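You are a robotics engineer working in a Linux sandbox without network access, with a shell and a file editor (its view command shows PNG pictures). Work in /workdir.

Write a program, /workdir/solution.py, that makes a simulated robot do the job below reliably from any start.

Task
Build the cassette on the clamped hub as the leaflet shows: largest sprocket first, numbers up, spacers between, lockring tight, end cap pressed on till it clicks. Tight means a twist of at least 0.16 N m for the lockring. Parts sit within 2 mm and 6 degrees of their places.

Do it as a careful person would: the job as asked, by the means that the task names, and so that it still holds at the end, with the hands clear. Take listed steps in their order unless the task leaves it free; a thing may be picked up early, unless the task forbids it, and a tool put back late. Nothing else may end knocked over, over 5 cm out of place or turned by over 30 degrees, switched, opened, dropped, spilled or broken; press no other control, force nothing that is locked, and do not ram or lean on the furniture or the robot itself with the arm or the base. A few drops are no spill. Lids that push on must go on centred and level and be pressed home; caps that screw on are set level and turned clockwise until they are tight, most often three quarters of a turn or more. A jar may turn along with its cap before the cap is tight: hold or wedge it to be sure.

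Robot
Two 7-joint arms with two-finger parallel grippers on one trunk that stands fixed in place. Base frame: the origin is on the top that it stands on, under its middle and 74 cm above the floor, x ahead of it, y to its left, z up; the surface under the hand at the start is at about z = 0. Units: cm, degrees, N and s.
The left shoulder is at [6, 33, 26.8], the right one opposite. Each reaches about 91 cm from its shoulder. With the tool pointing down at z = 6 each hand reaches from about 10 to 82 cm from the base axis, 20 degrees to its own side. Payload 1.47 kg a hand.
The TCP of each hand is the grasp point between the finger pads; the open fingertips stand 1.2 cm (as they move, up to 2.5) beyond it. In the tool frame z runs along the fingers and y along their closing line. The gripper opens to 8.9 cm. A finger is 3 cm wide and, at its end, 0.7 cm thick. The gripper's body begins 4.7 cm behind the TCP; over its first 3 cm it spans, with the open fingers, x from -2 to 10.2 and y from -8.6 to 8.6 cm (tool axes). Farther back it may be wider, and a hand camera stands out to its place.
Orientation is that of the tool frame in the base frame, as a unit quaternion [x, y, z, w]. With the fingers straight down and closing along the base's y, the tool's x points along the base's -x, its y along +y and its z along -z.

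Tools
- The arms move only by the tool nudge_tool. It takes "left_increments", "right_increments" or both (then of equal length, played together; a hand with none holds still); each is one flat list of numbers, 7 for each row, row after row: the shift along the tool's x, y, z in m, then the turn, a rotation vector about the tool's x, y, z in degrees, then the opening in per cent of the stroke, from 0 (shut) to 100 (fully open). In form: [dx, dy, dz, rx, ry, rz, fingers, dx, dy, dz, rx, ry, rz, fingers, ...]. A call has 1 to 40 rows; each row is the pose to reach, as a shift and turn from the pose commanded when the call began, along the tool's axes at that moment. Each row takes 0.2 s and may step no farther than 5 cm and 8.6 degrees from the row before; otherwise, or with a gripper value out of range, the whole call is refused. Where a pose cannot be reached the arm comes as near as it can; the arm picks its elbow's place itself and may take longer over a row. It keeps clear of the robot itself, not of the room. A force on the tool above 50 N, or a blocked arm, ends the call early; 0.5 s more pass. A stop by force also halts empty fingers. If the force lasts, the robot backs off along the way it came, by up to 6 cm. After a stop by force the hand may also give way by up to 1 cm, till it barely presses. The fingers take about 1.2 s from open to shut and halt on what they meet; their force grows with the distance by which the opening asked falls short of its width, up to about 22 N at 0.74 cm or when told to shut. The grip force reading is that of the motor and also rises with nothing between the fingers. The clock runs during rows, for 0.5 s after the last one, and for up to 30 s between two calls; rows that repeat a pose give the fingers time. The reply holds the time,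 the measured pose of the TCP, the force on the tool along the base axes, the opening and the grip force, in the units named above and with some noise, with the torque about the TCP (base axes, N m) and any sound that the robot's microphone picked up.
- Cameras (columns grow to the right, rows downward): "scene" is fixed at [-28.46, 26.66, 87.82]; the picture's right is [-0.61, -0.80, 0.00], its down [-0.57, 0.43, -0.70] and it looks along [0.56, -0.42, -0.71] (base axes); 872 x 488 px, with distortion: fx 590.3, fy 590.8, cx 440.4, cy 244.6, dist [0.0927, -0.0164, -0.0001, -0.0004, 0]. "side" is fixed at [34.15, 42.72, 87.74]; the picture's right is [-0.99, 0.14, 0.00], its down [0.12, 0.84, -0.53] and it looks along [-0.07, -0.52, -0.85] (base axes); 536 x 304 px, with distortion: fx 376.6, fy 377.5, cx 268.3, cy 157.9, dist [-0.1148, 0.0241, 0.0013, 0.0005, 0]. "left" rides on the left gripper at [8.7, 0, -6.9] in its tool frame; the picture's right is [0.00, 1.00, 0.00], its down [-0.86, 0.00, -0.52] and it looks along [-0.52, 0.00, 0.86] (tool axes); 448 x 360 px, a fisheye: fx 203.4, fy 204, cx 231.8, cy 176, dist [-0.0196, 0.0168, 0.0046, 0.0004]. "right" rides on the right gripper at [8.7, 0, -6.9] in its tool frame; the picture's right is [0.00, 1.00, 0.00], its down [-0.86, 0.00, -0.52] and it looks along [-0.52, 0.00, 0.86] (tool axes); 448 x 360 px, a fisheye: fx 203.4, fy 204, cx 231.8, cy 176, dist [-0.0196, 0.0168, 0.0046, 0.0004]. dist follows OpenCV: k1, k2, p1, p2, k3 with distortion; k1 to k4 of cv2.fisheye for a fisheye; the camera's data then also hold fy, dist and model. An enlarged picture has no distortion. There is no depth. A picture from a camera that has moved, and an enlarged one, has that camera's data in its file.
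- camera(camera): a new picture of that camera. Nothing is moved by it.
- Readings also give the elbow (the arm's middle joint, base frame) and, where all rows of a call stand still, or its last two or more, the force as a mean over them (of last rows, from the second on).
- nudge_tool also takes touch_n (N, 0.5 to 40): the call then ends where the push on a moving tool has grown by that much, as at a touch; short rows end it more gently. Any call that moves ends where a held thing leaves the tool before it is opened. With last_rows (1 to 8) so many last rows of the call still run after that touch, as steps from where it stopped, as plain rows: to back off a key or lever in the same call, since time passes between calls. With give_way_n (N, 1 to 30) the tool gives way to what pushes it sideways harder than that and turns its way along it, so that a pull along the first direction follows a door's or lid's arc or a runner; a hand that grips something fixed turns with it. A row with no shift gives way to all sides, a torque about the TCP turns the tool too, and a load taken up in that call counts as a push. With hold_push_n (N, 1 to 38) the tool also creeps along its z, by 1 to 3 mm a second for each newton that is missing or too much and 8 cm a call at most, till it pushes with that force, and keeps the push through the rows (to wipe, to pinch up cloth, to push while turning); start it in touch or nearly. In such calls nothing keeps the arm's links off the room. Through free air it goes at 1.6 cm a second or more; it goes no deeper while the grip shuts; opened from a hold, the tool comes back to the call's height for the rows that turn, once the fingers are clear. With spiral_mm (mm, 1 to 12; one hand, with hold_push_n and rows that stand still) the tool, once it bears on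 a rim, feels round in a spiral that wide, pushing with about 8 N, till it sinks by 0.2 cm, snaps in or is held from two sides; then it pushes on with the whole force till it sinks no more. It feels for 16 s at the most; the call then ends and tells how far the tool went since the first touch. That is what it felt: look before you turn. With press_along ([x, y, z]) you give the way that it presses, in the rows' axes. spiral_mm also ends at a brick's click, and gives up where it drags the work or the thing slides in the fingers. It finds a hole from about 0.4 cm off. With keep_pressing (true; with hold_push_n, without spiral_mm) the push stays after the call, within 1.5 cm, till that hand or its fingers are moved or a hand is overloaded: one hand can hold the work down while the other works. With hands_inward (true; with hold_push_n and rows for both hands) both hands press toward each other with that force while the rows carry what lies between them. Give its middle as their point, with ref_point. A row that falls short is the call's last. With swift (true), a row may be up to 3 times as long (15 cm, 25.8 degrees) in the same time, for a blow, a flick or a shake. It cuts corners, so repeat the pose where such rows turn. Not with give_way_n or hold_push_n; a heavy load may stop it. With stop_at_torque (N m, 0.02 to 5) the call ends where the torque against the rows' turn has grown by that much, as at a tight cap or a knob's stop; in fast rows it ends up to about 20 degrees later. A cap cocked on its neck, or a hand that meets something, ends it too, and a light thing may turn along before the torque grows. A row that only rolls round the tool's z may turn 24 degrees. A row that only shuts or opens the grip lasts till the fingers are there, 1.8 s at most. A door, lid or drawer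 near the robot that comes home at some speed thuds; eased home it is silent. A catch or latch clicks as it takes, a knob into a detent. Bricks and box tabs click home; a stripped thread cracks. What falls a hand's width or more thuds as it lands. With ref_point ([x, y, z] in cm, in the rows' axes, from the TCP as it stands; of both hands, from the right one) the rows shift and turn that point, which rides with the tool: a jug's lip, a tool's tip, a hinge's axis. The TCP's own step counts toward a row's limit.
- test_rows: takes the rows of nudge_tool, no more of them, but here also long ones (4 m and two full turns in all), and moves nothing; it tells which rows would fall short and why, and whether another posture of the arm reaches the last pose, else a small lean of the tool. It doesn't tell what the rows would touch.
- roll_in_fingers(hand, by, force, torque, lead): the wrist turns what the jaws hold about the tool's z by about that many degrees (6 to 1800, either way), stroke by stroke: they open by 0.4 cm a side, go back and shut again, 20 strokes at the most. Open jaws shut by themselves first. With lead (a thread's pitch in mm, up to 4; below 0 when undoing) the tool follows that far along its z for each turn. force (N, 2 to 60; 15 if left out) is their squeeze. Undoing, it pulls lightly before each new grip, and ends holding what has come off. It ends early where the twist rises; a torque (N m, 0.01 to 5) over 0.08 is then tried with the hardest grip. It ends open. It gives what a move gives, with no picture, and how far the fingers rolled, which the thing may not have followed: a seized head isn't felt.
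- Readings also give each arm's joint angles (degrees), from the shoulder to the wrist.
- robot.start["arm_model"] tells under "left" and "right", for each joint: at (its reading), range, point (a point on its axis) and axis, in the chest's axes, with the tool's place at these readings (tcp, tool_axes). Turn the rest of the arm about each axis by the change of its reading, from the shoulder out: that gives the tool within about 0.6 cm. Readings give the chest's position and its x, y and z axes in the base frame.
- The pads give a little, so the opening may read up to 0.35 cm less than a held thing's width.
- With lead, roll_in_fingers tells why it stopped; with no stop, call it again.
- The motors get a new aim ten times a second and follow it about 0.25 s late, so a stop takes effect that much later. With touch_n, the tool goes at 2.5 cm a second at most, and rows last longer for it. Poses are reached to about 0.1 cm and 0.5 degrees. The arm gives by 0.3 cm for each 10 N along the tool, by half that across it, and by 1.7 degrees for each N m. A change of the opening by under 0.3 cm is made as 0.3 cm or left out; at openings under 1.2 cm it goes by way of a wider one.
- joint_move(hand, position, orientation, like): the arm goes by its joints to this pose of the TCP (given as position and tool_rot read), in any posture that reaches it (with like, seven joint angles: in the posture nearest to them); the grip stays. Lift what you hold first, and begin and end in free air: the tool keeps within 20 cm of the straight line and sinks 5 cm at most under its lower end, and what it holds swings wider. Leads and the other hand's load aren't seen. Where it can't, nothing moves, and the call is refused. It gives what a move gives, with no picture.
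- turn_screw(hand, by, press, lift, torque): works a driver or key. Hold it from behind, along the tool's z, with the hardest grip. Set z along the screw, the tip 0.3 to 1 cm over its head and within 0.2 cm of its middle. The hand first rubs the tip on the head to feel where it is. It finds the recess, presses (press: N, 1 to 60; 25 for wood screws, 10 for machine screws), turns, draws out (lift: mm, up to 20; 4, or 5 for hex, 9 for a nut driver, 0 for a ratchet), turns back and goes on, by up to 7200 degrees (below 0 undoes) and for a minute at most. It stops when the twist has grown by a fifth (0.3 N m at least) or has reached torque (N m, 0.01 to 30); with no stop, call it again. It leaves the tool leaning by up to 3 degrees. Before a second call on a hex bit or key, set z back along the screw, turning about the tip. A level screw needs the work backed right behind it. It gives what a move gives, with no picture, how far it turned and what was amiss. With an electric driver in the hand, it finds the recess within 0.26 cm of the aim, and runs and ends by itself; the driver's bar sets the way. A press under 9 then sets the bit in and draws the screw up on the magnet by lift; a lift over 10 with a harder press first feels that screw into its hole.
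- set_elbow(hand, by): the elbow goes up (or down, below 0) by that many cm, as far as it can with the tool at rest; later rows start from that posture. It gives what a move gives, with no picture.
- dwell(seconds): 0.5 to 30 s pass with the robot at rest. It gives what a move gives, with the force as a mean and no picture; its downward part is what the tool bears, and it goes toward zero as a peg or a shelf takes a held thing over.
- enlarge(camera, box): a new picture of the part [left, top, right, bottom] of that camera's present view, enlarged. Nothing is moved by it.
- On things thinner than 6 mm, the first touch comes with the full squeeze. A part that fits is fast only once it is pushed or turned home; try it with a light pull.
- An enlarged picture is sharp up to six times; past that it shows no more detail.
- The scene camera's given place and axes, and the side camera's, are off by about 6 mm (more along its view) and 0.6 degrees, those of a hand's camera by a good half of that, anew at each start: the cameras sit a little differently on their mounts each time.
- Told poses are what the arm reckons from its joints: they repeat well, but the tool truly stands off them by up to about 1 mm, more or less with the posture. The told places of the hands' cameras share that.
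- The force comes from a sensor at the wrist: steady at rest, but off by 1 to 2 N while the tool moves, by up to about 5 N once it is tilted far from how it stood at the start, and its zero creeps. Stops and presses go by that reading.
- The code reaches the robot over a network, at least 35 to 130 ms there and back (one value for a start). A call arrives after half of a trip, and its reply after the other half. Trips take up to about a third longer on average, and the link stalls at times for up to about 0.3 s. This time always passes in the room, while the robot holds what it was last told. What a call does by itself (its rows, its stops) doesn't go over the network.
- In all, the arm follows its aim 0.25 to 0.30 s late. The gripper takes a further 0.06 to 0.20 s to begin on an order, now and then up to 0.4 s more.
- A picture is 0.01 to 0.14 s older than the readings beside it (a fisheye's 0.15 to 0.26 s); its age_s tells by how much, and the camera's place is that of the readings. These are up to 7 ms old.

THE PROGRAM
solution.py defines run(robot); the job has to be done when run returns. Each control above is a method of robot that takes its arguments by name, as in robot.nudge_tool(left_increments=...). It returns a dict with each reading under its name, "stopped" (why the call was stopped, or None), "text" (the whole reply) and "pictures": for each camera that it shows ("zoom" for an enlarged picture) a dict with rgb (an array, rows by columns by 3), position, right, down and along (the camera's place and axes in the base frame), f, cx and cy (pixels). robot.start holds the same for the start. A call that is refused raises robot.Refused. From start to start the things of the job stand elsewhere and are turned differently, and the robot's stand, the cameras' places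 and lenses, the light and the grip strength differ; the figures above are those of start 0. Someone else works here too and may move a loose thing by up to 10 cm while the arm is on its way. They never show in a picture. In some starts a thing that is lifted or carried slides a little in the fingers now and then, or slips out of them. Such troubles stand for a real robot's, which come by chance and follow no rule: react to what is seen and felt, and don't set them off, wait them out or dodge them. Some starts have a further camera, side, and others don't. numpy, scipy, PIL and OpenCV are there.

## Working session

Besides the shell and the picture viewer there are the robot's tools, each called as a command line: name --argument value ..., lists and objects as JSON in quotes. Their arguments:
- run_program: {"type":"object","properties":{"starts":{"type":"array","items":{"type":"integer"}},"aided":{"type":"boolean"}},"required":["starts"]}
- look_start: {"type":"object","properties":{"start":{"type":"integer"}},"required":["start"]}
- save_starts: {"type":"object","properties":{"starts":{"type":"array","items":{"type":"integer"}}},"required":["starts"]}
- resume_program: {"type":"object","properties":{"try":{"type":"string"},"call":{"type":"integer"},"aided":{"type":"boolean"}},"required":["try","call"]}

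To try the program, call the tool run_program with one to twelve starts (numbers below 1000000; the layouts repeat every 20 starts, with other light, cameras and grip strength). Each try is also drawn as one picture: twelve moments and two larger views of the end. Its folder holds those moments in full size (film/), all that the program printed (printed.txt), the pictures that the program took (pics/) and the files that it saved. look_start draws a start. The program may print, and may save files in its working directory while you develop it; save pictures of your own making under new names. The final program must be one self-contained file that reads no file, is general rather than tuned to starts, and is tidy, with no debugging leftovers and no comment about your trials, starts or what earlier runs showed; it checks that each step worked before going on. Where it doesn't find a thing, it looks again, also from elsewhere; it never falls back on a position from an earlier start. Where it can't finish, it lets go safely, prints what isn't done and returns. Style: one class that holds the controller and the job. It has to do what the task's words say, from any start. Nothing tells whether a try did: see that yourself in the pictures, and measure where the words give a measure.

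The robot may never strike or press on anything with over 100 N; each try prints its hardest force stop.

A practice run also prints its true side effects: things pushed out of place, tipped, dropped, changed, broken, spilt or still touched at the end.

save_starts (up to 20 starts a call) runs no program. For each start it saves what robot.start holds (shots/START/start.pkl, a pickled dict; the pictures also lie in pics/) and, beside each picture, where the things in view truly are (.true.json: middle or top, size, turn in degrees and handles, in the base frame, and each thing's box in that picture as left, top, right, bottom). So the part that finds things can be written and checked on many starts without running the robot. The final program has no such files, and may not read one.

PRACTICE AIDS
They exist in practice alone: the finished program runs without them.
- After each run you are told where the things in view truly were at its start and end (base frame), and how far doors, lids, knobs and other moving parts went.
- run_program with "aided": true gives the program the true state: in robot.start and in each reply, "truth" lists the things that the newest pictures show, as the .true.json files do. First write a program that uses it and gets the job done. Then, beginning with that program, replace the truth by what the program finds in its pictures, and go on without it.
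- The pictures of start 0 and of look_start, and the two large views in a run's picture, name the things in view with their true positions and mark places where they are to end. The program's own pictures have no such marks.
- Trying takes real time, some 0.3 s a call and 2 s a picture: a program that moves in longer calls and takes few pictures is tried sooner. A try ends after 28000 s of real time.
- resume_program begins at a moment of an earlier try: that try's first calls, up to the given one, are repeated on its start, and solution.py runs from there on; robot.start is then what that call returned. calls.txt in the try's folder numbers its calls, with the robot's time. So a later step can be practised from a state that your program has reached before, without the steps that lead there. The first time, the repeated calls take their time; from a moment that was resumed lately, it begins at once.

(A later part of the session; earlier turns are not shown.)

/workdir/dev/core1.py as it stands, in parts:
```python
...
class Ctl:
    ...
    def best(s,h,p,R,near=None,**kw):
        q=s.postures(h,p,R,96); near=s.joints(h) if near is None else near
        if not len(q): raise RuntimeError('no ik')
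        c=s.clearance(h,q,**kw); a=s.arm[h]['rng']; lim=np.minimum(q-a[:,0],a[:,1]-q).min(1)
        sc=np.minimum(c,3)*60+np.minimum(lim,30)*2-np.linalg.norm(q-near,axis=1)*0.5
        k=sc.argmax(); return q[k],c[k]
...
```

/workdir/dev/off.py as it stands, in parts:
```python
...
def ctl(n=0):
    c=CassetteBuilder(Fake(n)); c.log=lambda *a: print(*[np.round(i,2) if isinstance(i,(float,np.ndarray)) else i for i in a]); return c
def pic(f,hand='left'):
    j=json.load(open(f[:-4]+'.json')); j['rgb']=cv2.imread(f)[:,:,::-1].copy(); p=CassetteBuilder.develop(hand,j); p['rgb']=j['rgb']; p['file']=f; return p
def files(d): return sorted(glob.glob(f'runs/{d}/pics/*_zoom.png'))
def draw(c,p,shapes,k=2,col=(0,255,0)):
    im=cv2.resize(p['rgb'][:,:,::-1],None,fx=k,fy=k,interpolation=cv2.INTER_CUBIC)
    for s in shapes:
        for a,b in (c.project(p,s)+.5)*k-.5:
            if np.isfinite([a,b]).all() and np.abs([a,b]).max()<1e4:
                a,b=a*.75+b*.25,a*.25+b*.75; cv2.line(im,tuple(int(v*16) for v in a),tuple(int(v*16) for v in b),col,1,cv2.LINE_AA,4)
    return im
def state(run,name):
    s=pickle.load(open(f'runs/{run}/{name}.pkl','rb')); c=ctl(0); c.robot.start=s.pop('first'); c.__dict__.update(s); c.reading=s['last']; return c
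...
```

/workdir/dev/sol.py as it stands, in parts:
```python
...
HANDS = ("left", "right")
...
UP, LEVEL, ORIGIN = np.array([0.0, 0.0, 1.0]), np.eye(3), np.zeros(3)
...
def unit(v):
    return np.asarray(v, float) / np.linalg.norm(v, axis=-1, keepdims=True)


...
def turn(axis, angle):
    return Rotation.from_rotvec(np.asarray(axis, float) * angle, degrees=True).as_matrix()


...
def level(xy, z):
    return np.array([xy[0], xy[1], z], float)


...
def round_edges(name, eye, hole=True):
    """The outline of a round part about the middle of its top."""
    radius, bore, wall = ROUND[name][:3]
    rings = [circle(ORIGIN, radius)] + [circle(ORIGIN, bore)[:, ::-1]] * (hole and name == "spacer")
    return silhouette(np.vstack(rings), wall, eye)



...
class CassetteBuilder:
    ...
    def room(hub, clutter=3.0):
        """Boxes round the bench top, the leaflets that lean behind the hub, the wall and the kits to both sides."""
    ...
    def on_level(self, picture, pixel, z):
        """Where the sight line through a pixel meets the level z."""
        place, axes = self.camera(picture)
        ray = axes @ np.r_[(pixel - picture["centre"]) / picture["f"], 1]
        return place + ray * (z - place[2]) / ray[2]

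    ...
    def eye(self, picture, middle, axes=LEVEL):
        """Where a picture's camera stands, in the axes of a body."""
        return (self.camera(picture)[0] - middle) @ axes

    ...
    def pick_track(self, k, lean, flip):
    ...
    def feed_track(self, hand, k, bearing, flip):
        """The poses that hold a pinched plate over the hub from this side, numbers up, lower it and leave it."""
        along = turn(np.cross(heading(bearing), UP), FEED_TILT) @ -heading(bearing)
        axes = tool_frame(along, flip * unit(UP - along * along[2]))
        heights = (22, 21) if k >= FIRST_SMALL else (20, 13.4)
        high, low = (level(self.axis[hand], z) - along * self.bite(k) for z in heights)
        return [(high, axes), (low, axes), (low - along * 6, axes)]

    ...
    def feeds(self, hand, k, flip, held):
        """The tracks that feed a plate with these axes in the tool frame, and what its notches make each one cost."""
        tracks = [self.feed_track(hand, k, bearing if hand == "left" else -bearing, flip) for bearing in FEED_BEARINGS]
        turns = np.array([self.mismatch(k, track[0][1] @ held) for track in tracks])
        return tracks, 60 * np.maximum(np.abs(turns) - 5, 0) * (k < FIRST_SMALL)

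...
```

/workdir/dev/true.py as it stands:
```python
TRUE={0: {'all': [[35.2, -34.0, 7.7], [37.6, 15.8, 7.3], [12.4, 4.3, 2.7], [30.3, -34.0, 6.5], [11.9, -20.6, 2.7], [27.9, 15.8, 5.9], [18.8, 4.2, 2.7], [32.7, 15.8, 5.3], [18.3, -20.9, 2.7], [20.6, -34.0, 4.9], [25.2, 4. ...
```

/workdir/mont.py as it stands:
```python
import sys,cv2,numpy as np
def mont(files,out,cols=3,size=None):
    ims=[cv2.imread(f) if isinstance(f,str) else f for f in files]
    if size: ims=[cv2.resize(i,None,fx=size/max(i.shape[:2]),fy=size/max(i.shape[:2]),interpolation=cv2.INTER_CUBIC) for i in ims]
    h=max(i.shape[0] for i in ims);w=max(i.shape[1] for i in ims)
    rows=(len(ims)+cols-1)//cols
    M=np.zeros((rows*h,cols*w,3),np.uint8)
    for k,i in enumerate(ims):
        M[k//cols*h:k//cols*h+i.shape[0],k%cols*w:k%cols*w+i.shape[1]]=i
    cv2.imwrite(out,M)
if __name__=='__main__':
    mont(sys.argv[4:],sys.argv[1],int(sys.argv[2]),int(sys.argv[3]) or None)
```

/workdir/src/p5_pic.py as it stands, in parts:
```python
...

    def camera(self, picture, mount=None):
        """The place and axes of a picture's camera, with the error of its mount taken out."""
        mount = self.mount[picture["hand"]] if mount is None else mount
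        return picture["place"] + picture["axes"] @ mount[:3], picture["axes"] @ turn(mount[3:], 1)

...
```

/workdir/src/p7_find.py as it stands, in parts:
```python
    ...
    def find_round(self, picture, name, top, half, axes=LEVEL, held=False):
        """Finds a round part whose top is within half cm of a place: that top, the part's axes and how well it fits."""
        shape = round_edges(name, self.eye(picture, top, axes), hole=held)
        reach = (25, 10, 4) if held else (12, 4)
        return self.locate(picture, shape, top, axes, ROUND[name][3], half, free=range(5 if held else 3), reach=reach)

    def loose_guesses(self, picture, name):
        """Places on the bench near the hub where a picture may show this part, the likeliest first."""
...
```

```bash
cd /workdir && sed -n '745,765p' runs/033_start101/log.txt | cut -c1-220; grep "take lockring\|loose" runs/033_start101/log.txt | cut -c1-250; ls runs/033_start101/pics | tail -14; python3 mont.py v/a.png 4 380 $(ls runs/033_start101/pics/*zoom.png | tail -8)
```

```text
[844] STEP lockring
[844] send {'left': 0, 'right': 0}
[844] jm right [45.08, -24.88, 33.49] [-7.6, -14.2, 21.85, 113.1, -4.7, 82.9, 27.5] dq 3.2 None
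[845] jm right [25.55, -46.69, 44.29] [-35.0, -40.0, 0.0, 115.0, 0.0, 105.0, 27.5] dq 0.8 None
[847] glide left [25.55, 46.69, 44.29] err [0.0, 0.03, -0.03] w 8.89 F [-0.6, 0.5, 0.1]  []
[849] jm left [22.72, 14.96, 29.76] [-1.97, -68.33, 12.21, 156.72, 41.91, 88.53, -99.15] dq 0.47 None
[850] glide left [22.72, 14.96, 29.76] err [0.05, 0.04, -0.03] w 8.89 F [-0.7, 0.5, 0.3]  []
[851] loose lockring [([13.5, 11.2, 1.2], 1.0)]
[851] send {'left': 7, 'right': 0}
[851] jm left [25.55, 46.69, 44.29] [-35.0, -40.0, 0.0, 115.0, 0.0, 105.0, -98.9] dq 1.1 None
[853] glide right [25.55, -46.69, 44.29] err [-0.02, -0.02, 0.01] w 5.33 F [1.0, 0.1, -1.6]  []
[854] jm right [13.8, -2.66, 14.64] [25.19, -8.84, 52.3, 135.53, 1.68, 72.19, 30.76] dq 1.11 None
[857] jm right [13.54, 11.19, 10.82] [23.58, 11.15, 57.41, 130.93, -13.62, 43.82, 30.4] dq 1.92 None
[858] glide right [13.54, 11.19, 10.82] err [-0.02, 0.01, -0.03] w 5.33 F [0.8, -0.1, -1.4]  []
[859] glide right [13.54, 11.19, 6.82] err [-0.05, -0.04, -0.03] w 5.33 F [1.0, -0.3, -1.2]  []
[860] take lockring right 0 60 [13.69, 11.24, 1.49] [0.15, 0.05, 0.09] 0.35
[860] TROUBLE lockring the lockring is not where it was seen
[860] glide right [13.54, 11.19, 12.82] err [-0.03, -0.0, 0.01] w 5.33 F [1.0, 0.1, -1.4]  []
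[862] jm right [23.61, 13.28, 21.28] [16.75, -5.11, 52.26, 127.34, 3.23, 42.2, 27.29] dq 0.21 None
[863] jm right [43.93, -20.86, 33.33] [-9.13, -22.55, 26.13, 121.17, 1.61, 73.6, 27.04] dq 0.23 None
[865] jm right [25.55, -46.69, 44.29] [-35.0, -40.0, 0.0, 115.0, 0.0, 105.0, 26.8] dq 0.7 None
[851] loose lockring [([13.5, 11.2, 1.2], 1.0)]
[860] take lockring right 0 60 [13.69, 11.24, 1.49] [0.15, 0.05, 0.09] 0.35
[870] loose lockring [([13.1, 10.8, 0.3], 1.0)]
[880] take lockring left 0 180 [13.47, 11.18, 1.51] [-0.02, 0.0, 0.11] 0.4
[893] loose lockring [([13.1, 11.6, 0.0], 1.0)]
[906] take lockring right 0 60 [13.66, 11.22, 1.46] [0.11, -0.0, 0.06] 0.35
[917] loose lockring [([13.5, 11.1, 1.1], 1.0)]
[927] take lockring right 0 60 [13.66, 11.19, 1.47] [0.11, 0.0, 0.07] 0.42
[938] loose lockring [([13.5, 11.3, 1.0], 1.0)]
[949] take lockring right 0 60 [13.72, 11.23, 1.39] [0.16, 0.01, -0.01] 0.46
[959] loose lockring [([13.4, 11.2, 1.5], 0.38)]
[962] loose lockring [([13.5, 11.2, 1.2], 1.0)]
[973] take lockring right 0 60 [13.7, 11.22, 1.49] [0.16, 0.04, 0.09] 0.4
817_zoom.json
817_zoom.png
825_zoom.json
825_zoom.png
833_zoom.json
833_zoom.png
843_zoom.json
843_zoom.png
851_zoom.json
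851_zoom.png
855_zoom.json
855_zoom.png
864_zoom.json
864_zoom.png
```

View /workdir/v/a.png

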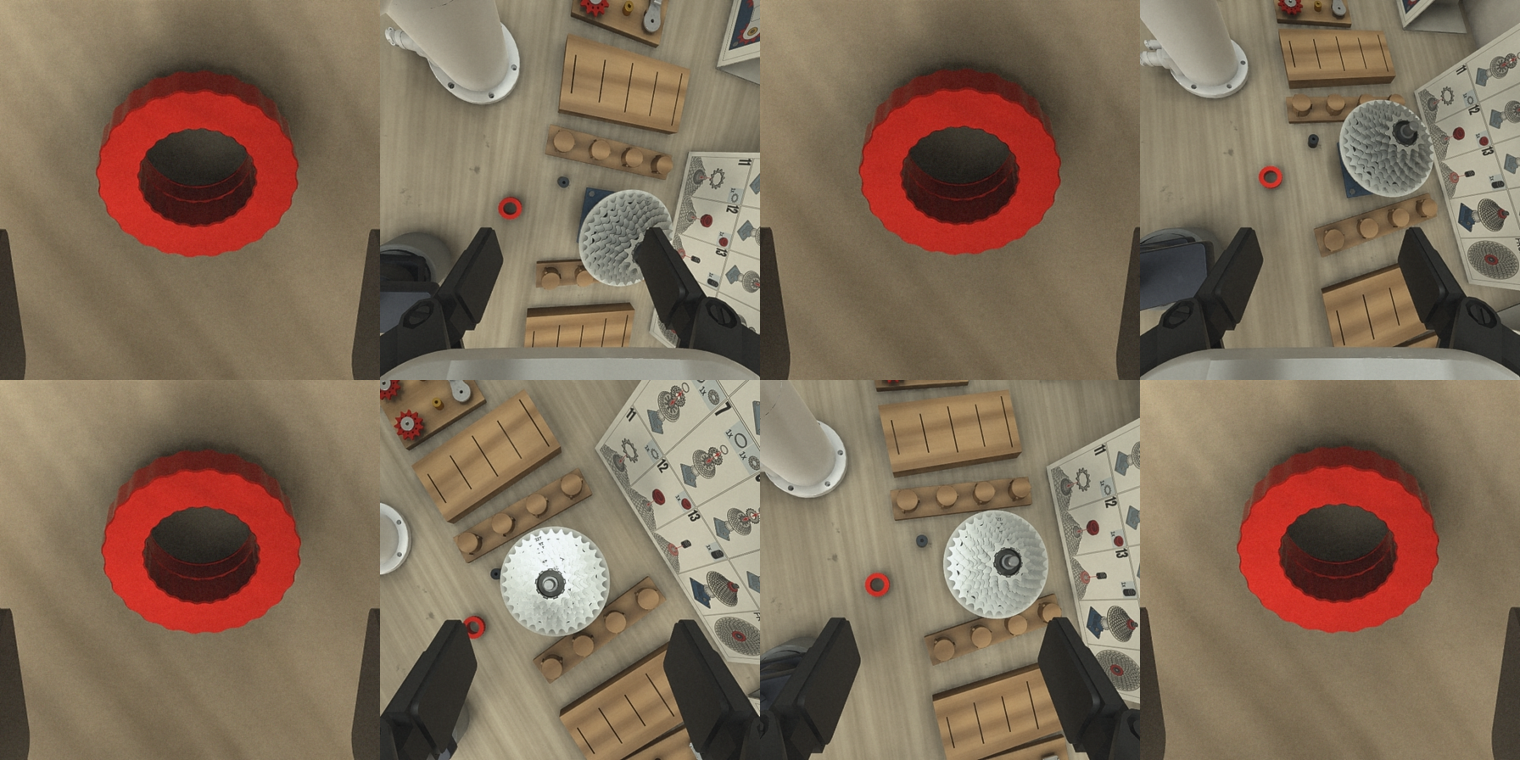

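```bash
cd /workdir && python3 - <<'E'
import re
s=open('src/p5_pic.py').read()
s=s.replace('''    def camera(self, picture, mount=None):''','''    def coarsened(self, picture, middle, grain):
        """The picture with pixels that are at least grain cm wide at this place."""
        scale = min(1, np.linalg.norm(self.eye(picture, middle)) / picture["f"] / grain)
        tone = cv2.resize(picture["tone"], None, fx=scale, fy=scale, interpolation=cv2.INTER_AREA)
        return {**picture, "tone": tone, "f": picture["f"] * scale, "centre": (picture["centre"] + 0.5) * scale - 0.5}

    def camera(self, picture, mount=None):''')
open('src/p5_pic.py','w').write(s)
E
for r in 028 029 030 031 032; do echo $r; ls runs/${r}_start0/pics/*zoom.png | tail -8 | tr '\n' ' '; echo; done; python3 mont.py v/a.png 6 250 $(ls runs/028_start0/pics/*zoom.png | tail -6) $(ls runs/031_start0/pics/*zoom.png | tail -6) $(ls runs/030_start0/pics/*zoom.png | tail -6)
```

```text
028
runs/028_start0/pics/638_zoom.png runs/028_start0/pics/647_zoom.png runs/028_start0/pics/648_zoom.png runs/028_start0/pics/650_zoom.png runs/028_start0/pics/652_zoom.png runs/028_start0/pics/654_zoom.png runs/028_start0/pics/660_zoom.png 
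029
runs/029_start0/pics/662_zoom.png runs/029_start0/pics/663_zoom.png runs/029_start0/pics/669_zoom.png runs/029_start0/pics/673_zoom.png runs/029_start0/pics/677_zoom.png 
030
runs/030_start0/pics/679_zoom.png runs/030_start0/pics/680_zoom.png 
031
runs/031_start0/pics/695_zoom.png runs/031_start0/pics/705_zoom.png runs/031_start0/pics/706_zoom.png runs/031_start0/pics/708_zoom.png runs/031_start0/pics/711_zoom.png runs/031_start0/pics/714_zoom.png runs/031_start0/pics/717_zoom.png runs/031_start0/pics/720_zoom.png 
032
runs/032_start0/pics/730_zoom.png runs/032_start0/pics/743_zoom.png 
```

View /workdir/v/a.png

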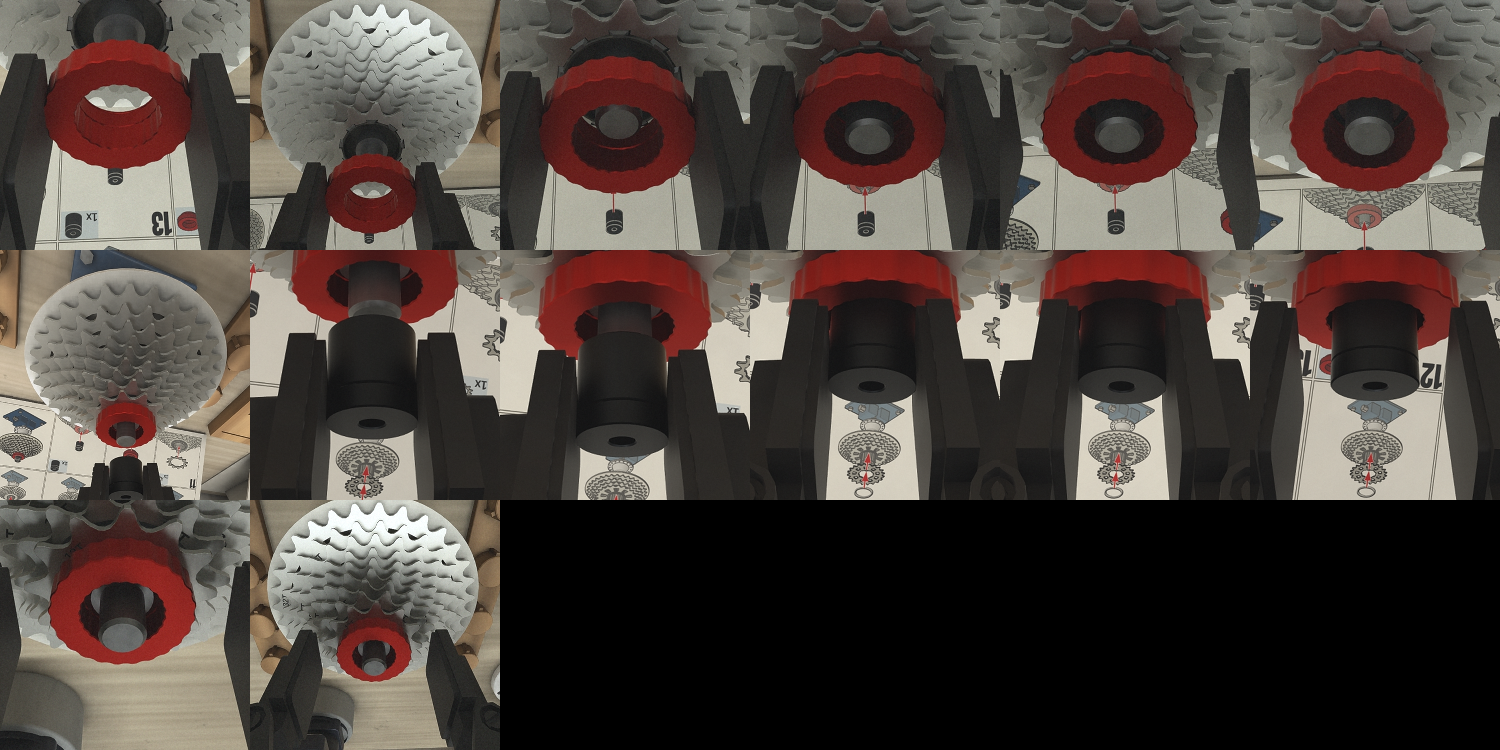

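```bash
cd /workdir && python3 - <<'E'
s=open('src/p7_find.py').read()
s=s.replace('''        shape = round_edges(name, self.eye(picture, top, axes), hole=held)
        reach = (25, 10, 4) if held else (12, 4)
''','''        picture = self.coarsened(picture, top, 0.07 if name == "lockring" else 0.025)
        shape = round_edges(name, self.eye(picture, top, axes), hole=held)
        reach = (20, 8, 3) if held else (8, 3)
''')
open('src/p7_find.py','w').write(s)
E
cat > dev/t17.py <<'E'
from off import *
c=state('033_start101','left2'); ims=[]
F=files('033_start101')[-13:]
for f in F:
    p=pic(f,'right'); 
    if p['place'][2]>25: 
        for name in ('end cap',):
            G=c.loose_guesses(p,name)[:5]; r=[c.find_round(p,name,g,1.0) for g in G]
            print(f[-12:],name,[(np.round(x[0],1).tolist(),round(x[2],2)) for x in r])
        continue
    g=np.array([13.5,11.2,1.4]); t,a,s=c.find_round(p,'lockring',g,1.3); print(f[-12:],p['f'],t,s)
    ims.append(draw(c,p,[round_edges('lockring',c.eye(p,t))+t],1))
c=ctl(0)
for f,name,g in [('028_start0/pics/647','lockring',(25.8,-9,19.5)),('028_start0/pics/650','lockring',(25.8,-9,17)),('028_start0/pics/652','lockring',(25.8,-9,15.9)),('031_start0/pics/706','end cap',(25.8,-9,19)),('031_start0/pics/708','end cap',(25.8,-9,18.3)),('031_start0/pics/711','end cap',(25.8,-9,17))]:
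    p=pic(f'runs/{f}_zoom.png'); g=np.array(g); g=c.on_level(p,p['centre']+(0,0) ,g[2]) if name=='lockring' else level((25.85,-9.0),g[2])
    for tilt in (0,15,-15):
        side=unit(np.cross(UP,p['axes'][:,2]))
        t,a,s=c.find_round(p,name,g,1.0,turn(side,tilt),True); print(f,round(p['f']),g,t,np.degrees(a[:2,2]),round(s,2))
        if tilt==0: ims.append(draw(c,p,[round_edges(name,c.eye(p,t,a))@a.T+t],1))
for i,m in enumerate(ims): cv2.imwrite(f'v/t{i}.png',m)
os.system('python3 mont.py v/a.png 6 260 '+' '.join(f'v/t{i}.png' for i in range(len(ims))))
E
cd dev && python3 t17.py; python3 -c "
from true import TRUE
print({k:v for k,v in TRUE[1].items() if k!='plates'})" | cut -c1-700
```

```text
768_zoom.png end cap [([22.0, 17.3, 0.9], 1.0), ([20.1, -8.2, 1.8], 0.25), ([36.0, 9.7, 1.8], 0.54), ([35.9, 12.6, 2.3], 0.54), ([10.3, 23.4, 1.9], 0.35)]
776_zoom.png 942.0 [13.66 11.19  1.4 ] 0.9166666666666666
784_zoom.png end cap [([32.8, 6.3, 2.6], 0.5), ([20.3, -8.4, 1.9], 0.29), ([21.8, 17.0, 1.4], 1.0), ([31.4, 4.3, 2.2], 0.46), ([13.2, 10.5, 1.7], 0.4)]
792_zoom.png 943.2 [13.42 11.13  1.95] 0.9791666666666666
801_zoom.png end cap [([21.4, 18.0, 0.5], 0.9), ([32.4, 15.9, 3.2], 0.52), ([31.2, 17.6, 2.4], 0.54), ([12.9, 12.1, 1.8], 0.29), ([12.6, 19.8, 2.1], 0.35)]
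810_zoom.png 942.0 [13.63 11.16  1.37] 0.9166666666666666
817_zoom.png end cap [([19.8, -8.7, 1.8], 0.29), ([21.8, 16.9, 1.4], 1.0), ([9.6, 5.9, 2.6], 0.46), ([25.2, -8.3, 1.9], 0.19), ([13.1, 10.5, 0.5], 0.77)]
825_zoom.png 942.0 [13.63 11.13  1.37] 0.9166666666666666
833_zoom.png end cap [([21.8, 17.6, 0.7], 1.0), ([8.4, 2.4, 2.6], 0.4), ([42.2, 16.2, 2.2], 0.46), ([40.5, 18.6, 1.9], 0.44), ([38.3, -3.2, 2.2], 0.44)]
843_zoom.png 930.9 [13.7  11.17  1.3 ] 0.9375
851_zoom.png end cap [([21.1, 17.2, 0.9], 0.6), ([43.8, -6.6, 1.9], 0.4), ([26.6, 11.1, 0.4], 0.29), ([30.2, -0.0, -0.8], 0.46), ([20.3, -8.1, 2.1], 0.27)]
855_zoom.png end cap [([6.7, 5.4, 2.3], 0.27), ([21.6, 17.1, 1.6], 1.0), ([19.8, -8.4, 1.8], 0.29), ([35.4, 12.4, 2.3], 0.54), ([35.7, 9.5, 1.5], 0.52)]
864_zoom.png 942.0 [13.69 11.2   1.45] 0.9375
028_start0/pics/647 800 [21.51 -9.   19.5 ] [21.75 -8.72 19.55] [ 9.04 12.4 ] 0.1
028_start0/pics/647 800 [21.51 -9.   19.5 ] [22.64 -9.89 19.21] [ 25.04 -12.09] 0.17
028_start0/pics/647 800 [21.51 -9.   19.5 ] [21.3  -9.11 19.6 ] [-9.24 -1.35] 0.1
028_start0/pics/650 850 [21.93 -9.01 17.  ] [23.64 -8.12 17.31] [43.25  5.53] 0.27
028_start0/pics/650 850 [21.93 -9.01 17.  ] [ 24.07 -10.19  16.94] [43.02  0.84] 0.27
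028_start0/pics/650 850 [21.93 -9.01 17.  ] [22.32 -9.16 16.96] [ 2.65 -2.3 ] 0.12
028_start0/pics/652 837 [22.16 -8.98 15.9 ] [23.98 -9.96 16.32] [43.2  -3.31] 0.29
028_start0/pics/652 837 [22.16 -8.98 15.9 ] [24.28 -9.39 15.95] [ 42.27 -11.09] 0.23
028_start0/pics/652 837 [22.16 -8.98 15.9 ] [22.34 -9.13 15.87] [-7.98  7.43] 0.1
031_start0/pics/706 426 [25.85 -9.   19.  ] [26.76 -8.77 18.82] [11.06  8.75] 0.4
031_start0/pics/706 426 [25.85 -9.   19.  ] [27.55 -8.35 18.33] [3.37 4.07] 0.62
031_start0/pics/706 426 [25.85 -9.   19.  ] [26.18 -8.87 19.13] [-5.21 -0.63] 0.46
031_start0/pics/708 1135 [25.85 -9.   18.3 ] [26.53 -8.82 17.94] [-0.64 -0.36] 0.94
031_start0/pics/708 1135 [25.85 -9.   18.3 ] [26.53 -8.82 17.94] [-0.65 -0.38] 0.94
031_start0/pics/708 1135 [25.85 -9.   18.3 ] [25.81 -9.11 17.81] [-26.02 -11.08] 0.31
031_start0/pics/711 1142 [25.85 -9.   17.  ] [26.01 -9.04 16.94] [10.14 -1.44] 0.44
031_start0/pics/711 1142 [25.85 -9.   17.  ] [25.88 -8.98 17.08] [13.29  5.09] 0.42
031_start0/pics/711 1142 [25.85 -9.   17.  ] [26.56 -8.8  17.27] [-1.03 -0.66] 0.71
{'all': [[40.5, -13.3, 7.7], [40.0, 34.8, 7.3], [20.8, 23.5, 2.7], [35.7, -13.6, 6.5], [22.4, -1.2, 2.7], [30.4, 34.4, 5.9], [27.2, 23.4, 2.7], [35.1, 34.6, 5.3], [28.8, -0.4, 2.7], [26.1, -14.2, 4.9], [33.6, 23.2, 2.7], [25.5, 34.2, 4.5], [35.1, 0.4, 2.7], [30.8, -13.9, 4.1], [40.0, 23.0, 2.7], [20.7, 33.9, 3.7]], 'sp': [[20.8, 23.5, 2.7], [22.4, -1.2, 2.7], [27.2, 23.4, 2.7], [28.8, -0.4, 2.7], [33.6, 23.2, 2.7], [35.1, 0.4, 2.7], [40.0, 23.0, 2.7]]}
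```

```bash
cd /workdir && sed -i "s/g=c.on_level(p,p\['centre'\]+(0,0) ,g\[2\]) if name=='lockring' else level((25.85,-9.0),g\[2\])/g=level((26.4,-8.9),g[2])/; s/^for f in F:/for f in F[1:2]:/" dev/t17.py && cd dev && python3 t17.py
```

```text
776_zoom.png 942.0 [13.66 11.19  1.4 ] 0.9166666666666666
028_start0/pics/647 800 [26.4 -8.9 19.5] [26.77 -8.55 19.59] [  3.54 -13.15] 0.21
028_start0/pics/647 800 [26.4 -8.9 19.5] [26.23 -9.28 18.93] [29.39 -1.34] 0.25
028_start0/pics/647 800 [26.4 -8.9 19.5] [26.64 -8.94 19.85] [-8.54  3.45] 0.17
028_start0/pics/650 850 [26.4 -8.9 17. ] [25.3  -9.16 16.83] [0.93 0.23] 1.0
028_start0/pics/650 850 [26.4 -8.9 17. ] [25.29 -9.16 16.83] [0.9  0.26] 0.98
028_start0/pics/650 850 [26.4 -8.9 17. ] [25.29 -9.16 16.84] [1.1  0.23] 1.0
028_start0/pics/652 837 [26.4 -8.9 15.9] [25.37 -9.12 16.1 ] [1.02 0.17] 0.96
028_start0/pics/652 837 [26.4 -8.9 15.9] [25.38 -9.13 16.09] [0.9  0.09] 0.94
028_start0/pics/652 837 [26.4 -8.9 15.9] [25.37 -9.12 16.1 ] [1.03 0.12] 0.98
031_start0/pics/706 426 [26.4 -8.9 19. ] [26.7  -8.82 18.86] [11.87  8.83] 0.35
031_start0/pics/706 426 [26.4 -8.9 19. ] [26.77 -8.61 18.7 ] [31.54 10.67] 0.42
031_start0/pics/706 426 [26.4 -8.9 19. ] [26.33 -8.82 19.04] [-4.23 -0.78] 0.48
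031_start0/pics/708 1135 [26.4 -8.9 18.3] [26.53 -8.83 17.94] [-0.64 -0.63] 0.94
031_start0/pics/708 1135 [26.4 -8.9 18.3] [25.74 -9.38 18.44] [10.17  1.86] 0.52
031_start0/pics/708 1135 [26.4 -8.9 18.3] [26.06 -8.99 17.87] [-19.56  -8.32] 0.23
031_start0/pics/711 1142 [26.4 -8.9 17. ] [26.55 -8.81 17.27] [-1.09 -0.77] 0.67
031_start0/pics/711 1142 [26.4 -8.9 17. ] [25.86 -8.99 17.09] [13.31  4.8 ] 0.46
031_start0/pics/711 1142 [26.4 -8.9 17. ] [26.55 -8.81 17.27] [-1.08 -0.77] 0.67
```

```bash
cd /workdir && head -30 dev/t14.py; echo ------; head -30 dev/t13.py; cd dev; python3 -c "
from true import TRUE
print(TRUE[1]['plates'][3], TRUE[1].keys())"
```

```text
from off import *
ims=[]
def hulls(width):
    half,tip=width/2,finger_reach(width)
    ends=[(half-0.2,half+1.1,tip+0.2),(half-0.2,half+2.6,tip-5.0),(2,5.6+0.72*half,-4.3-0.5*half)]
    parts=[[(x,s*y,z) for x in (-1.7,1.7) for *ys,z in ends[n:n+2] for y in ys] for n in (0,1) for s in (1,-1)]
    return parts+[[(x,y,z) for x,z in ((3.2,-4.7),(-2,-4.7),(4.5,-8)) for y in (-9,9)]]
c=ctl(3)
for f in ['runs/014_start3/pics/004_zoom.png',files('014_start3')[2]]:
    p=pic(f); im=p['rgb'][:,:,::-1].copy()
    axes=p['axes']@CAMERA_AXES.T  # only right for centred boxes
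    print(p['f'],p['centre'],im.shape)
    for h in hulls(8.9):
        P=(np.array(h)-CAMERA_PLACE)@axes.T+p['place']
        cv2.polylines(im,[cv2.convexHull(c.project(p,P).astype(np.int32))],True,(0,255,0))
    ims.append(im)
ims+= [cv2.resize(np.vstack([np.hstack([cv2.imread(f'shots/{n}/pics/000_scene.png') for n in range(r,r+2)]) for r in range(k,k+8,2)]),(640,640)) for k in (0,8)]
mont(ims,'v/a.png',2)
------
from off import *
c=ctl(0); c.__dict__.update(pickle.load(open('runs/016_start0/plate1.pkl','rb')))
ims=[]
def tcp(p):
    R=p['axes']@CAMERA_AXES.T; return p['place']-R@CAMERA_PLACE,R
def ring(p,top,w):
    ro,ri,t=w; sh=np.vstack([circle(top,2.1),circle(top,1.8)[:,::-1]]); m=c.flanks(p,sh,UP)
    sh=np.vstack([circle(np.zeros(3),ro),circle(np.zeros(3),ri)[:,::-1]]); return sh-m[:,None,None]*UP*t
for h,fs,k,yaw in (('left',('127','133','136','134'),1,-100),('right',('194','200','203','201'),2,-140),('right',('260','265','268','266'),2,-140)):
    for f in fs[:3]:
        p=pic(f'runs/018_start0/pics/{f}_zoom.png',h); P,R=tcp(p); top=P+R[:,2]*2.0; v=np.r_[top,0,0]
        def mod(v,w=(2.1,1.8,.2)): return ring(p,top,w)@turn(np.r_[v[3:5],0],10).T+v[:3]
        for reach in (25,10,4): v,sh=c.fit(p,mod,v,GREY,reach)
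        w,sh2=c.fit(p,lambda w:mod(w,(2.1,w[5],w[6])),np.r_[v,1.8,.2],GREY,3)
        print(f,P,v,'off',(v[:3]-P)@R,round(sh,2),np.round(w,3)[2:],round(sh2,2))
        if f==fs[1]: ims.append(draw(c,p,[mod(v)],2))
    p=pic(f'runs/018_start0/pics/{fs[3]}_zoom.png',h)
    S=plate_shape(k)@turn(UP,yaw).T+level(c.axis[h],c.seat(k)+.09); S=np.vstack([S,S[c.flanks(p,S,UP)]-UP*.18])-c.axis[h]
    def stack(v): return S@turn(UP,v[3]*5).T+v[:3]
    spots=grid(.3,.05).reshape(-1,3); v=np.r_[c.axis[h],0]; v[:3]+=spots[c.support(p,stack(v)+spots[:,None,None],EITHER,1.5).argmax()]
    v,sh=c.fit(p,stack,v,EITHER,4); print('  stack',v,sh,c.axis[h]); ims.append(draw(c,p,[stack(v)],2))
    G=c.silhouette(p,circle(level(c.axis[h],10.55),7.1,120),.25); print('  guard',c.fit(p,lambda v:G+v,v[:3]-c.axis[h],EITHER,4))
mont(ims[:4],'v/a.png',2)
([30.4, 34.4, 5.9], [-0.9994, -0.0349, 0]) dict_keys(['all', 'plates', 'sp'])
```

```bash
cd /workdir && cat > dev/t18.py <<'E'
from off import *
import sol,sys
HUBS={0:(26,-9),1:(31,11),2:(26,1),3:(26,-4),4:(36,16),5:(31,-9),6:(36,16),7:(36,16),8:(26,1),9:(31,11),10:(36,6),11:(36,6),12:(36,-4),13:(26,-4),14:(36,16),15:(31,11),16:(36,-14),17:(31,1),18:(36,16),19:(31,-4)}
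sol.FEED_TILT=float(sys.argv[1])
for s in range(20):
    c=ctl(s); c.hub=np.array([*HUBS[s],0.]); c.boxes=c.room(c.hub); c.axis={h:c.hub for h in HANDS}; c.phase=20
    for k,(m,n) in TRUE[s]['plates'].items():
        n=np.array(n,float); n=n*(-1 if n[0]>0 else 1); c.racked[k]=(np.array(m),np.column_stack([-UP,np.cross(n,-UP),n]))
    out=[]
    for k in sorted(c.racked):
        if k>=6: break
        holds=[(lean,flip) for lean in range(-50,51,10) for flip in (1,-1)]; tracks=[c.pick_track(k,*h) for h in holds]; best=[]
        for hand in HANDS:
            costs={flip:c.costs(hand,c.feeds(hand,k,flip,LEVEL)[0],1) for flip in (1,-1)}
            extra=np.array([2*abs(lean)+(costs[flip]+c.feeds(hand,k,flip,t[0][1].T@c.racked[k][1])[1]).min() for (lean,flip),t in zip(holds,tracks)])
            best.append((c.costs(hand,tracks,1.6)+extra).min())
        out.append(min(best)); c.racked.pop(k); c.stacked[k]=0
    print(s,np.round(out),flush=True)
E
sed -i 's/heights = (22, 21) if k >= FIRST_SMALL else (20, 13.4)/heights = (22, 21) if k >= FIRST_SMALL else (20, 13.8)/' src/p9_plate.py
cd dev; (timeout 550 python3 t18.py 4 > /tmp/o4.txt &  sleep 2; timeout 550 python3 t18.py 8 > /tmp/o8.txt; wait); paste /tmp/o4.txt /tmp/o8.txt
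```

```text
0 [194. 152. 159. 142. 122. 173.]	0 [128.  80. 125. 109. 109. 159.]
1 [145. 158. 115. 148. 122. 122.]	1 [ 53. 100.  85. 129. 109. 109.]
2 [155. 179. 163. 142. 142. 196.]	2 [ 89. 107. 105. 129. 129. 182.]
3 [191. 169. 123. 142. 130. 182.]	3 [135. 108. 108. 129. 119. 169.]
4 [105. 146. 103. 122. 122. 122.]	4 [  7.  81.  85. 109. 109. 109.]
5 [210. 183. 146. 128. 122. 122.]	5 [158. 108. 105. 109. 109. 109.]
6 [130. 183. 111. 122. 122. 122.]	6 [ 45.  97.  85. 109. 109. 109.]
7 [140. 159.  99. 122. 122. 122.]	7 [ 64.  96.  85. 109. 109. 109.]
8 [188. 187. 134. 153. 142. 182.]	8 [130. 108. 121. 148. 129. 169.]
9 [138. 172. 119. 142. 122. 122.]	9 [ 48.  94.  85. 109. 109. 109.]
10 [121. 164. 107. 140. 122. 122.]	10 [  1.  78.  94. 121. 109. 109.]
11 [121. 157. 126. 122. 122. 122.]	11 [  0.  97.  85. 109. 109. 109.]
12 [140. 148. 146. 122. 122. 122.]	12 [ 61.  80. 105. 109. 109. 109.]
13 [ inf 172. 159. 142. 130. 184.]	13 [139. 108. 112. 129. 119. 170.]
14 [121. 154.  99. 122. 122. 122.]	14 [  2.  96.  85. 109. 109. 109.]
15 [121. 186. 119. 142. 122. 122.]	15 [  0.  98.  85. 109. 109. 109.]
16 [145. 123. 126. 122. 122. 142.]	16 [ 87.  42.  85. 109. 109. 129.]
17 [ inf 183. 109. 128. 122. 174.]	17 [115.  97.  85. 109. 109. 149.]
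18 [121. 201.  99. 122. 122. 122.]	18 [  0.  91.  85. 109. 109. 109.]
19 [181. 179. 159. 128. 122. 122.]	19 [ 97.  84. 123. 109. 109. 109.]
```

```bash
cd /workdir && grep -h -B2 -A8 "REFUSED" runs/033_start10*/log.txt | cut -c1-260 | head -60; grep -c REFUSED runs/033*/log.txt; grep -h "station fails\|hop not" runs/033*/log.txt | cut -c1-150
```

```text
[533] glide left [25.78, 34.35, 15.46] err [-0.05, -0.01, 0.02] w 0.16 F [-1.0, 0.0, -0.2]  []
[535] jm left [39.3, 19.01, 18.99] [78.72, -40.99, -48.44, 149.89, 132.97, -23.31, -7.87] dq 2.37 None
[536] REFUSED left [45.99, -16.88, -55.91, 156.55, 62.14, 82.63, 125.93] it found no way there; nothing moved
[536] REFUSED left [45.99, -16.88, -55.91, 156.55, 62.14, 82.63, 125.93] it found no way there; nothing moved
[536] REFUSED left [45.99, -16.88, -55.91, 156.55, 62.14, 82.63, 125.93] it found no way there; nothing moved
[536] REFUSED left [45.99, -16.88, -55.91, 156.55, 62.14, 82.63, 125.93] it found no way there; nothing moved
[536] REFUSED left [45.99, -16.88, -55.91, 156.55, 62.14, 82.63, 125.93] it found no way there; nothing moved
[536] station fails left [45.99, -16.88, -55.91, 156.55, 62.14, 82.63, 125.93] 120.95
[536] REFUSED left [81.26, -51.52, -86.94, 151.42, 30.84, 62.84, 148.3] it found no way there; nothing moved
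[536] REFUSED left [81.26, -51.52, -86.94, 151.42, 30.84, 62.84, 148.3] it found no way there; nothing moved
[536] REFUSED left [81.26, -51.52, -86.94, 151.42, 30.84, 62.84, 148.3] it found no way there; nothing moved
[536] REFUSED left [81.26, -51.52, -86.94, 151.42, 30.84, 62.84, 148.3] it found no way there; nothing moved
[536] REFUSED left [81.26, -51.52, -86.94, 151.42, 30.84, 62.84, 148.3] it found no way there; nothing moved
[536] station fails left [81.26, -51.52, -86.94, 151.42, 30.84, 62.84, 148.3] 130.76
[536] jm left [52.7, 11.36, 38.32] [63.94, -19.74, -56.21, 137.5, 102.65, 57.85, 52.96] dq 2.64 None
[540] jm left [32.25, 13.77, 22.42] [69.07, 28.22, -79.33, 135.17, 65.97, 125.08, 108.94] dq 2.82 None
[542] glide left [32.25, 13.77, 22.42] err [0.0, -0.05, 0.03] w 0.16 F [-1.0, 0.4, -0.5]  []
[543] glide left [32.25, 13.77, 21.42] err [-0.02, -0.0, -0.04] w 0.16 F [-1.6, 0.6, -0.4]  []
[544] glide right [25.55, -46.69, 44.29] err [0.01, -0.02, -0.0] w 8.84 F [0.4, 0.5, -1.1]  []
[546] jm right [37.74, 5.3, 34.3] [-40.04, -3.67, 92.56, 99.24, -6.11, 76.62, 44.33] dq 2.03 None
[548] jm right [30.28, 10.39, 27.58] [-33.58, 16.23, 101.32, 113.23, -18.78, 63.03, 14.52] dq 0.78 None
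--
[112] glide left [45.23, 39.18, 12.85] err [-0.02, 0.04, -0.05] w 0.21 F [-0.1, 0.0, -0.2]  []
[113] glide left [45.49, 37.3, 20.52] err [-0.02, 0.03, 0.0] w 0.15 F [-0.3, 0.0, -1.5]  []
[115] REFUSED left [-44.49, -16.9, 5.82, 151.27, 77.97, 92.39, 113.09] it found no way there; nothing moved
[115] REFUSED left [-45.99, -10.5, 9.11, 146.93, 63.59, 97.39, 102.36] it found no way there; nothing moved
[115] jm left [43.38, 18.8, 36.28] [-58.74, -47.04, 41.01, 127.38, 60.87, 92.99, 78.77] dq 3.24 None
[117] jm left [34.71, 21.94, 20.83] [-37.18, -10.17, 8.54, 159.78, 70.52, 93.54, 118.11] dq 0.98 None
[119] glide left [34.71, 21.94, 20.83] err [0.04, -0.03, -0.01] w 0.15 F [0.2, -0.1, -1.2]  []
[120] glide left [34.71, 21.94, 18.13] err [0.02, -0.04, -0.08] w 0.15 F [-0.1, -0.3, -1.5]  []
[121] glide right [25.55, -46.69, 44.29] err [-0.02, -0.01, -0.01] w 8.88 F [0.2, 0.0, 0.1]  []
[123] jm right [47.29, -27.21, 36.44] [-7.82, -19.99, 24.09, 117.77, -17.13, 73.91, 93.7] dq 0.28 None
[125] jm right [32.14, 14.75, 25.59] [20.26, 0.11, 47.77, 120.44, -34.56, 42.91, 70.3] dq 2.93 None
[127] glide right [32.14, 14.75, 25.59] err [-0.01, 0.03, 0.01] w 8.88 F [0.0, 0.2, 0.4]  []
--
[197] glide left [42.78, -8.01, 11.53] err [0.0, 0.04, 0.04] w 0.21 F [-0.3, -0.3, -0.2]  []
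[199] glide left [43.04, -8.01, 19.53] err [-0.04, 0.0, 0.01] w 0.15 F [-0.3, -0.2, -1.0]  []
[201] REFUSED left [-85.8, 17.65, 80.31, 133.12, 48.68, 84.19, 134.05] it found no way there; nothing moved
[201] jm left [38.0, 2.42, 26.12] [-81.52, -2.43, 98.79, 123.21, 56.41, 83.5, 122.75] dq 2.49 None
[202] jm left [36.61, 21.15, 20.71] [-92.65, 18.81, 73.63, 142.79, 50.88, 85.47, 126.08] dq 3.33 None
[204] glide left [36.61, 21.15, 20.71] err [0.01, -0.03, -0.04] w 0.15 F [0.1, -0.2, -1.1]  []
[205] glide left [36.61, 21.15, 18.01] err [-0.0, -0.01, -0.1] w 0.15 F [0.0, -0.1, -1.1]  []
[205] glide right [25.55, -46.69, 44.29] err [0.01, 0.03, 0.02] w 8.88 F [0.3, 0.0, 0.0]  []
[207] jm right [42.26, -17.82, 43.78] [-35.62, -43.01, 45.19, 112.08, 11.74, 79.59, 61.2] dq 1.32 None
[209] jm right [31.9, 16.07, 25.59] [-36.34, -46.02, 90.38, 109.27, 23.59, 54.08, 50.21] dq 0.26 None
[211] glide right [31.9, 16.07, 25.59] err [0.04, 0.02, -0.01] w 8.88 F [0.5, 0.3, 0.5]  []
--
[242] glide right [35.74, 16.11, 20.0] err [0.05, -0.06, -0.04] w 3.87 F [0.3, 0.1, 0.1]  []
[243] glide right [35.74, 16.11, 20.0] err [0.04, -0.05, -0.06] w 8.85 F [0.2, -0.1, 0.1]  []
[245] REFUSED right [-48.47, -49.76, 97.48, 93.44, 20.18, 69.82, 71.13] it found no way there; nothing moved
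[245] REFUSED right [-48.47, -49.76, 97.48, 93.44, 20.18, 69.82, 71.13] it found no way there; nothing moved
[245] REFUSED right [-48.47, -49.76, 97.48, 93.44, 20.18, 69.82, 71.13] it found no way there; nothing moved
[245] REFUSED right [-48.47, -49.76, 97.48, 93.44, 20.18, 69.82, 71.13] it found no way there; nothing moved
[245] REFUSED right [-48.47, -49.76, 97.48, 93.44, 20.18, 69.82, 71.13] it found no way there; nothing moved
[245] station fails right [-48.47, -49.76, 97.48, 93.44, 20.18, 69.82, 71.13] 18.91
[245] jm right [32.81, 18.56, 25.59] [-70.22, -43.1, 122.77, 73.79, 4.36, 85.14, 98.78] dq 0.46 None
[247] glide right [32.81, 18.56, 25.59] err [-0.03, -0.0, -0.01] w 8.85 F [0.3, 0.0, 0.1]  []
[248] on hub 2 [-0.16, -0.08, 2.18] [0.08, 9.19] 1.71 0.19
[248] glide right [32.81, 18.56, 25.59] err [-0.03, -0.0, -0.0] w 3.87 F [0.4, -0.1, 0.2]  []
[251] jm right [40.71, 15.26, 26.13] [-84.76, -30.53, 132.09, 82.35, 7.5, 73.81, 13.5] dq 2.91 None
runs/033_start101/log.txt:10
runs/033_start104/log.txt:8
[536] station fails left [45.99, -16.88, -55.91, 156.55, 62.14, 82.63, 125.93] 120.95
[536] station fails left [81.26, -51.52, -86.94, 151.42, 30.84, 62.84, 148.3] 130.76
[245] station fails right [-48.47, -49.76, 97.48, 93.44, 20.18, 69.82, 71.13] 18.91
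```

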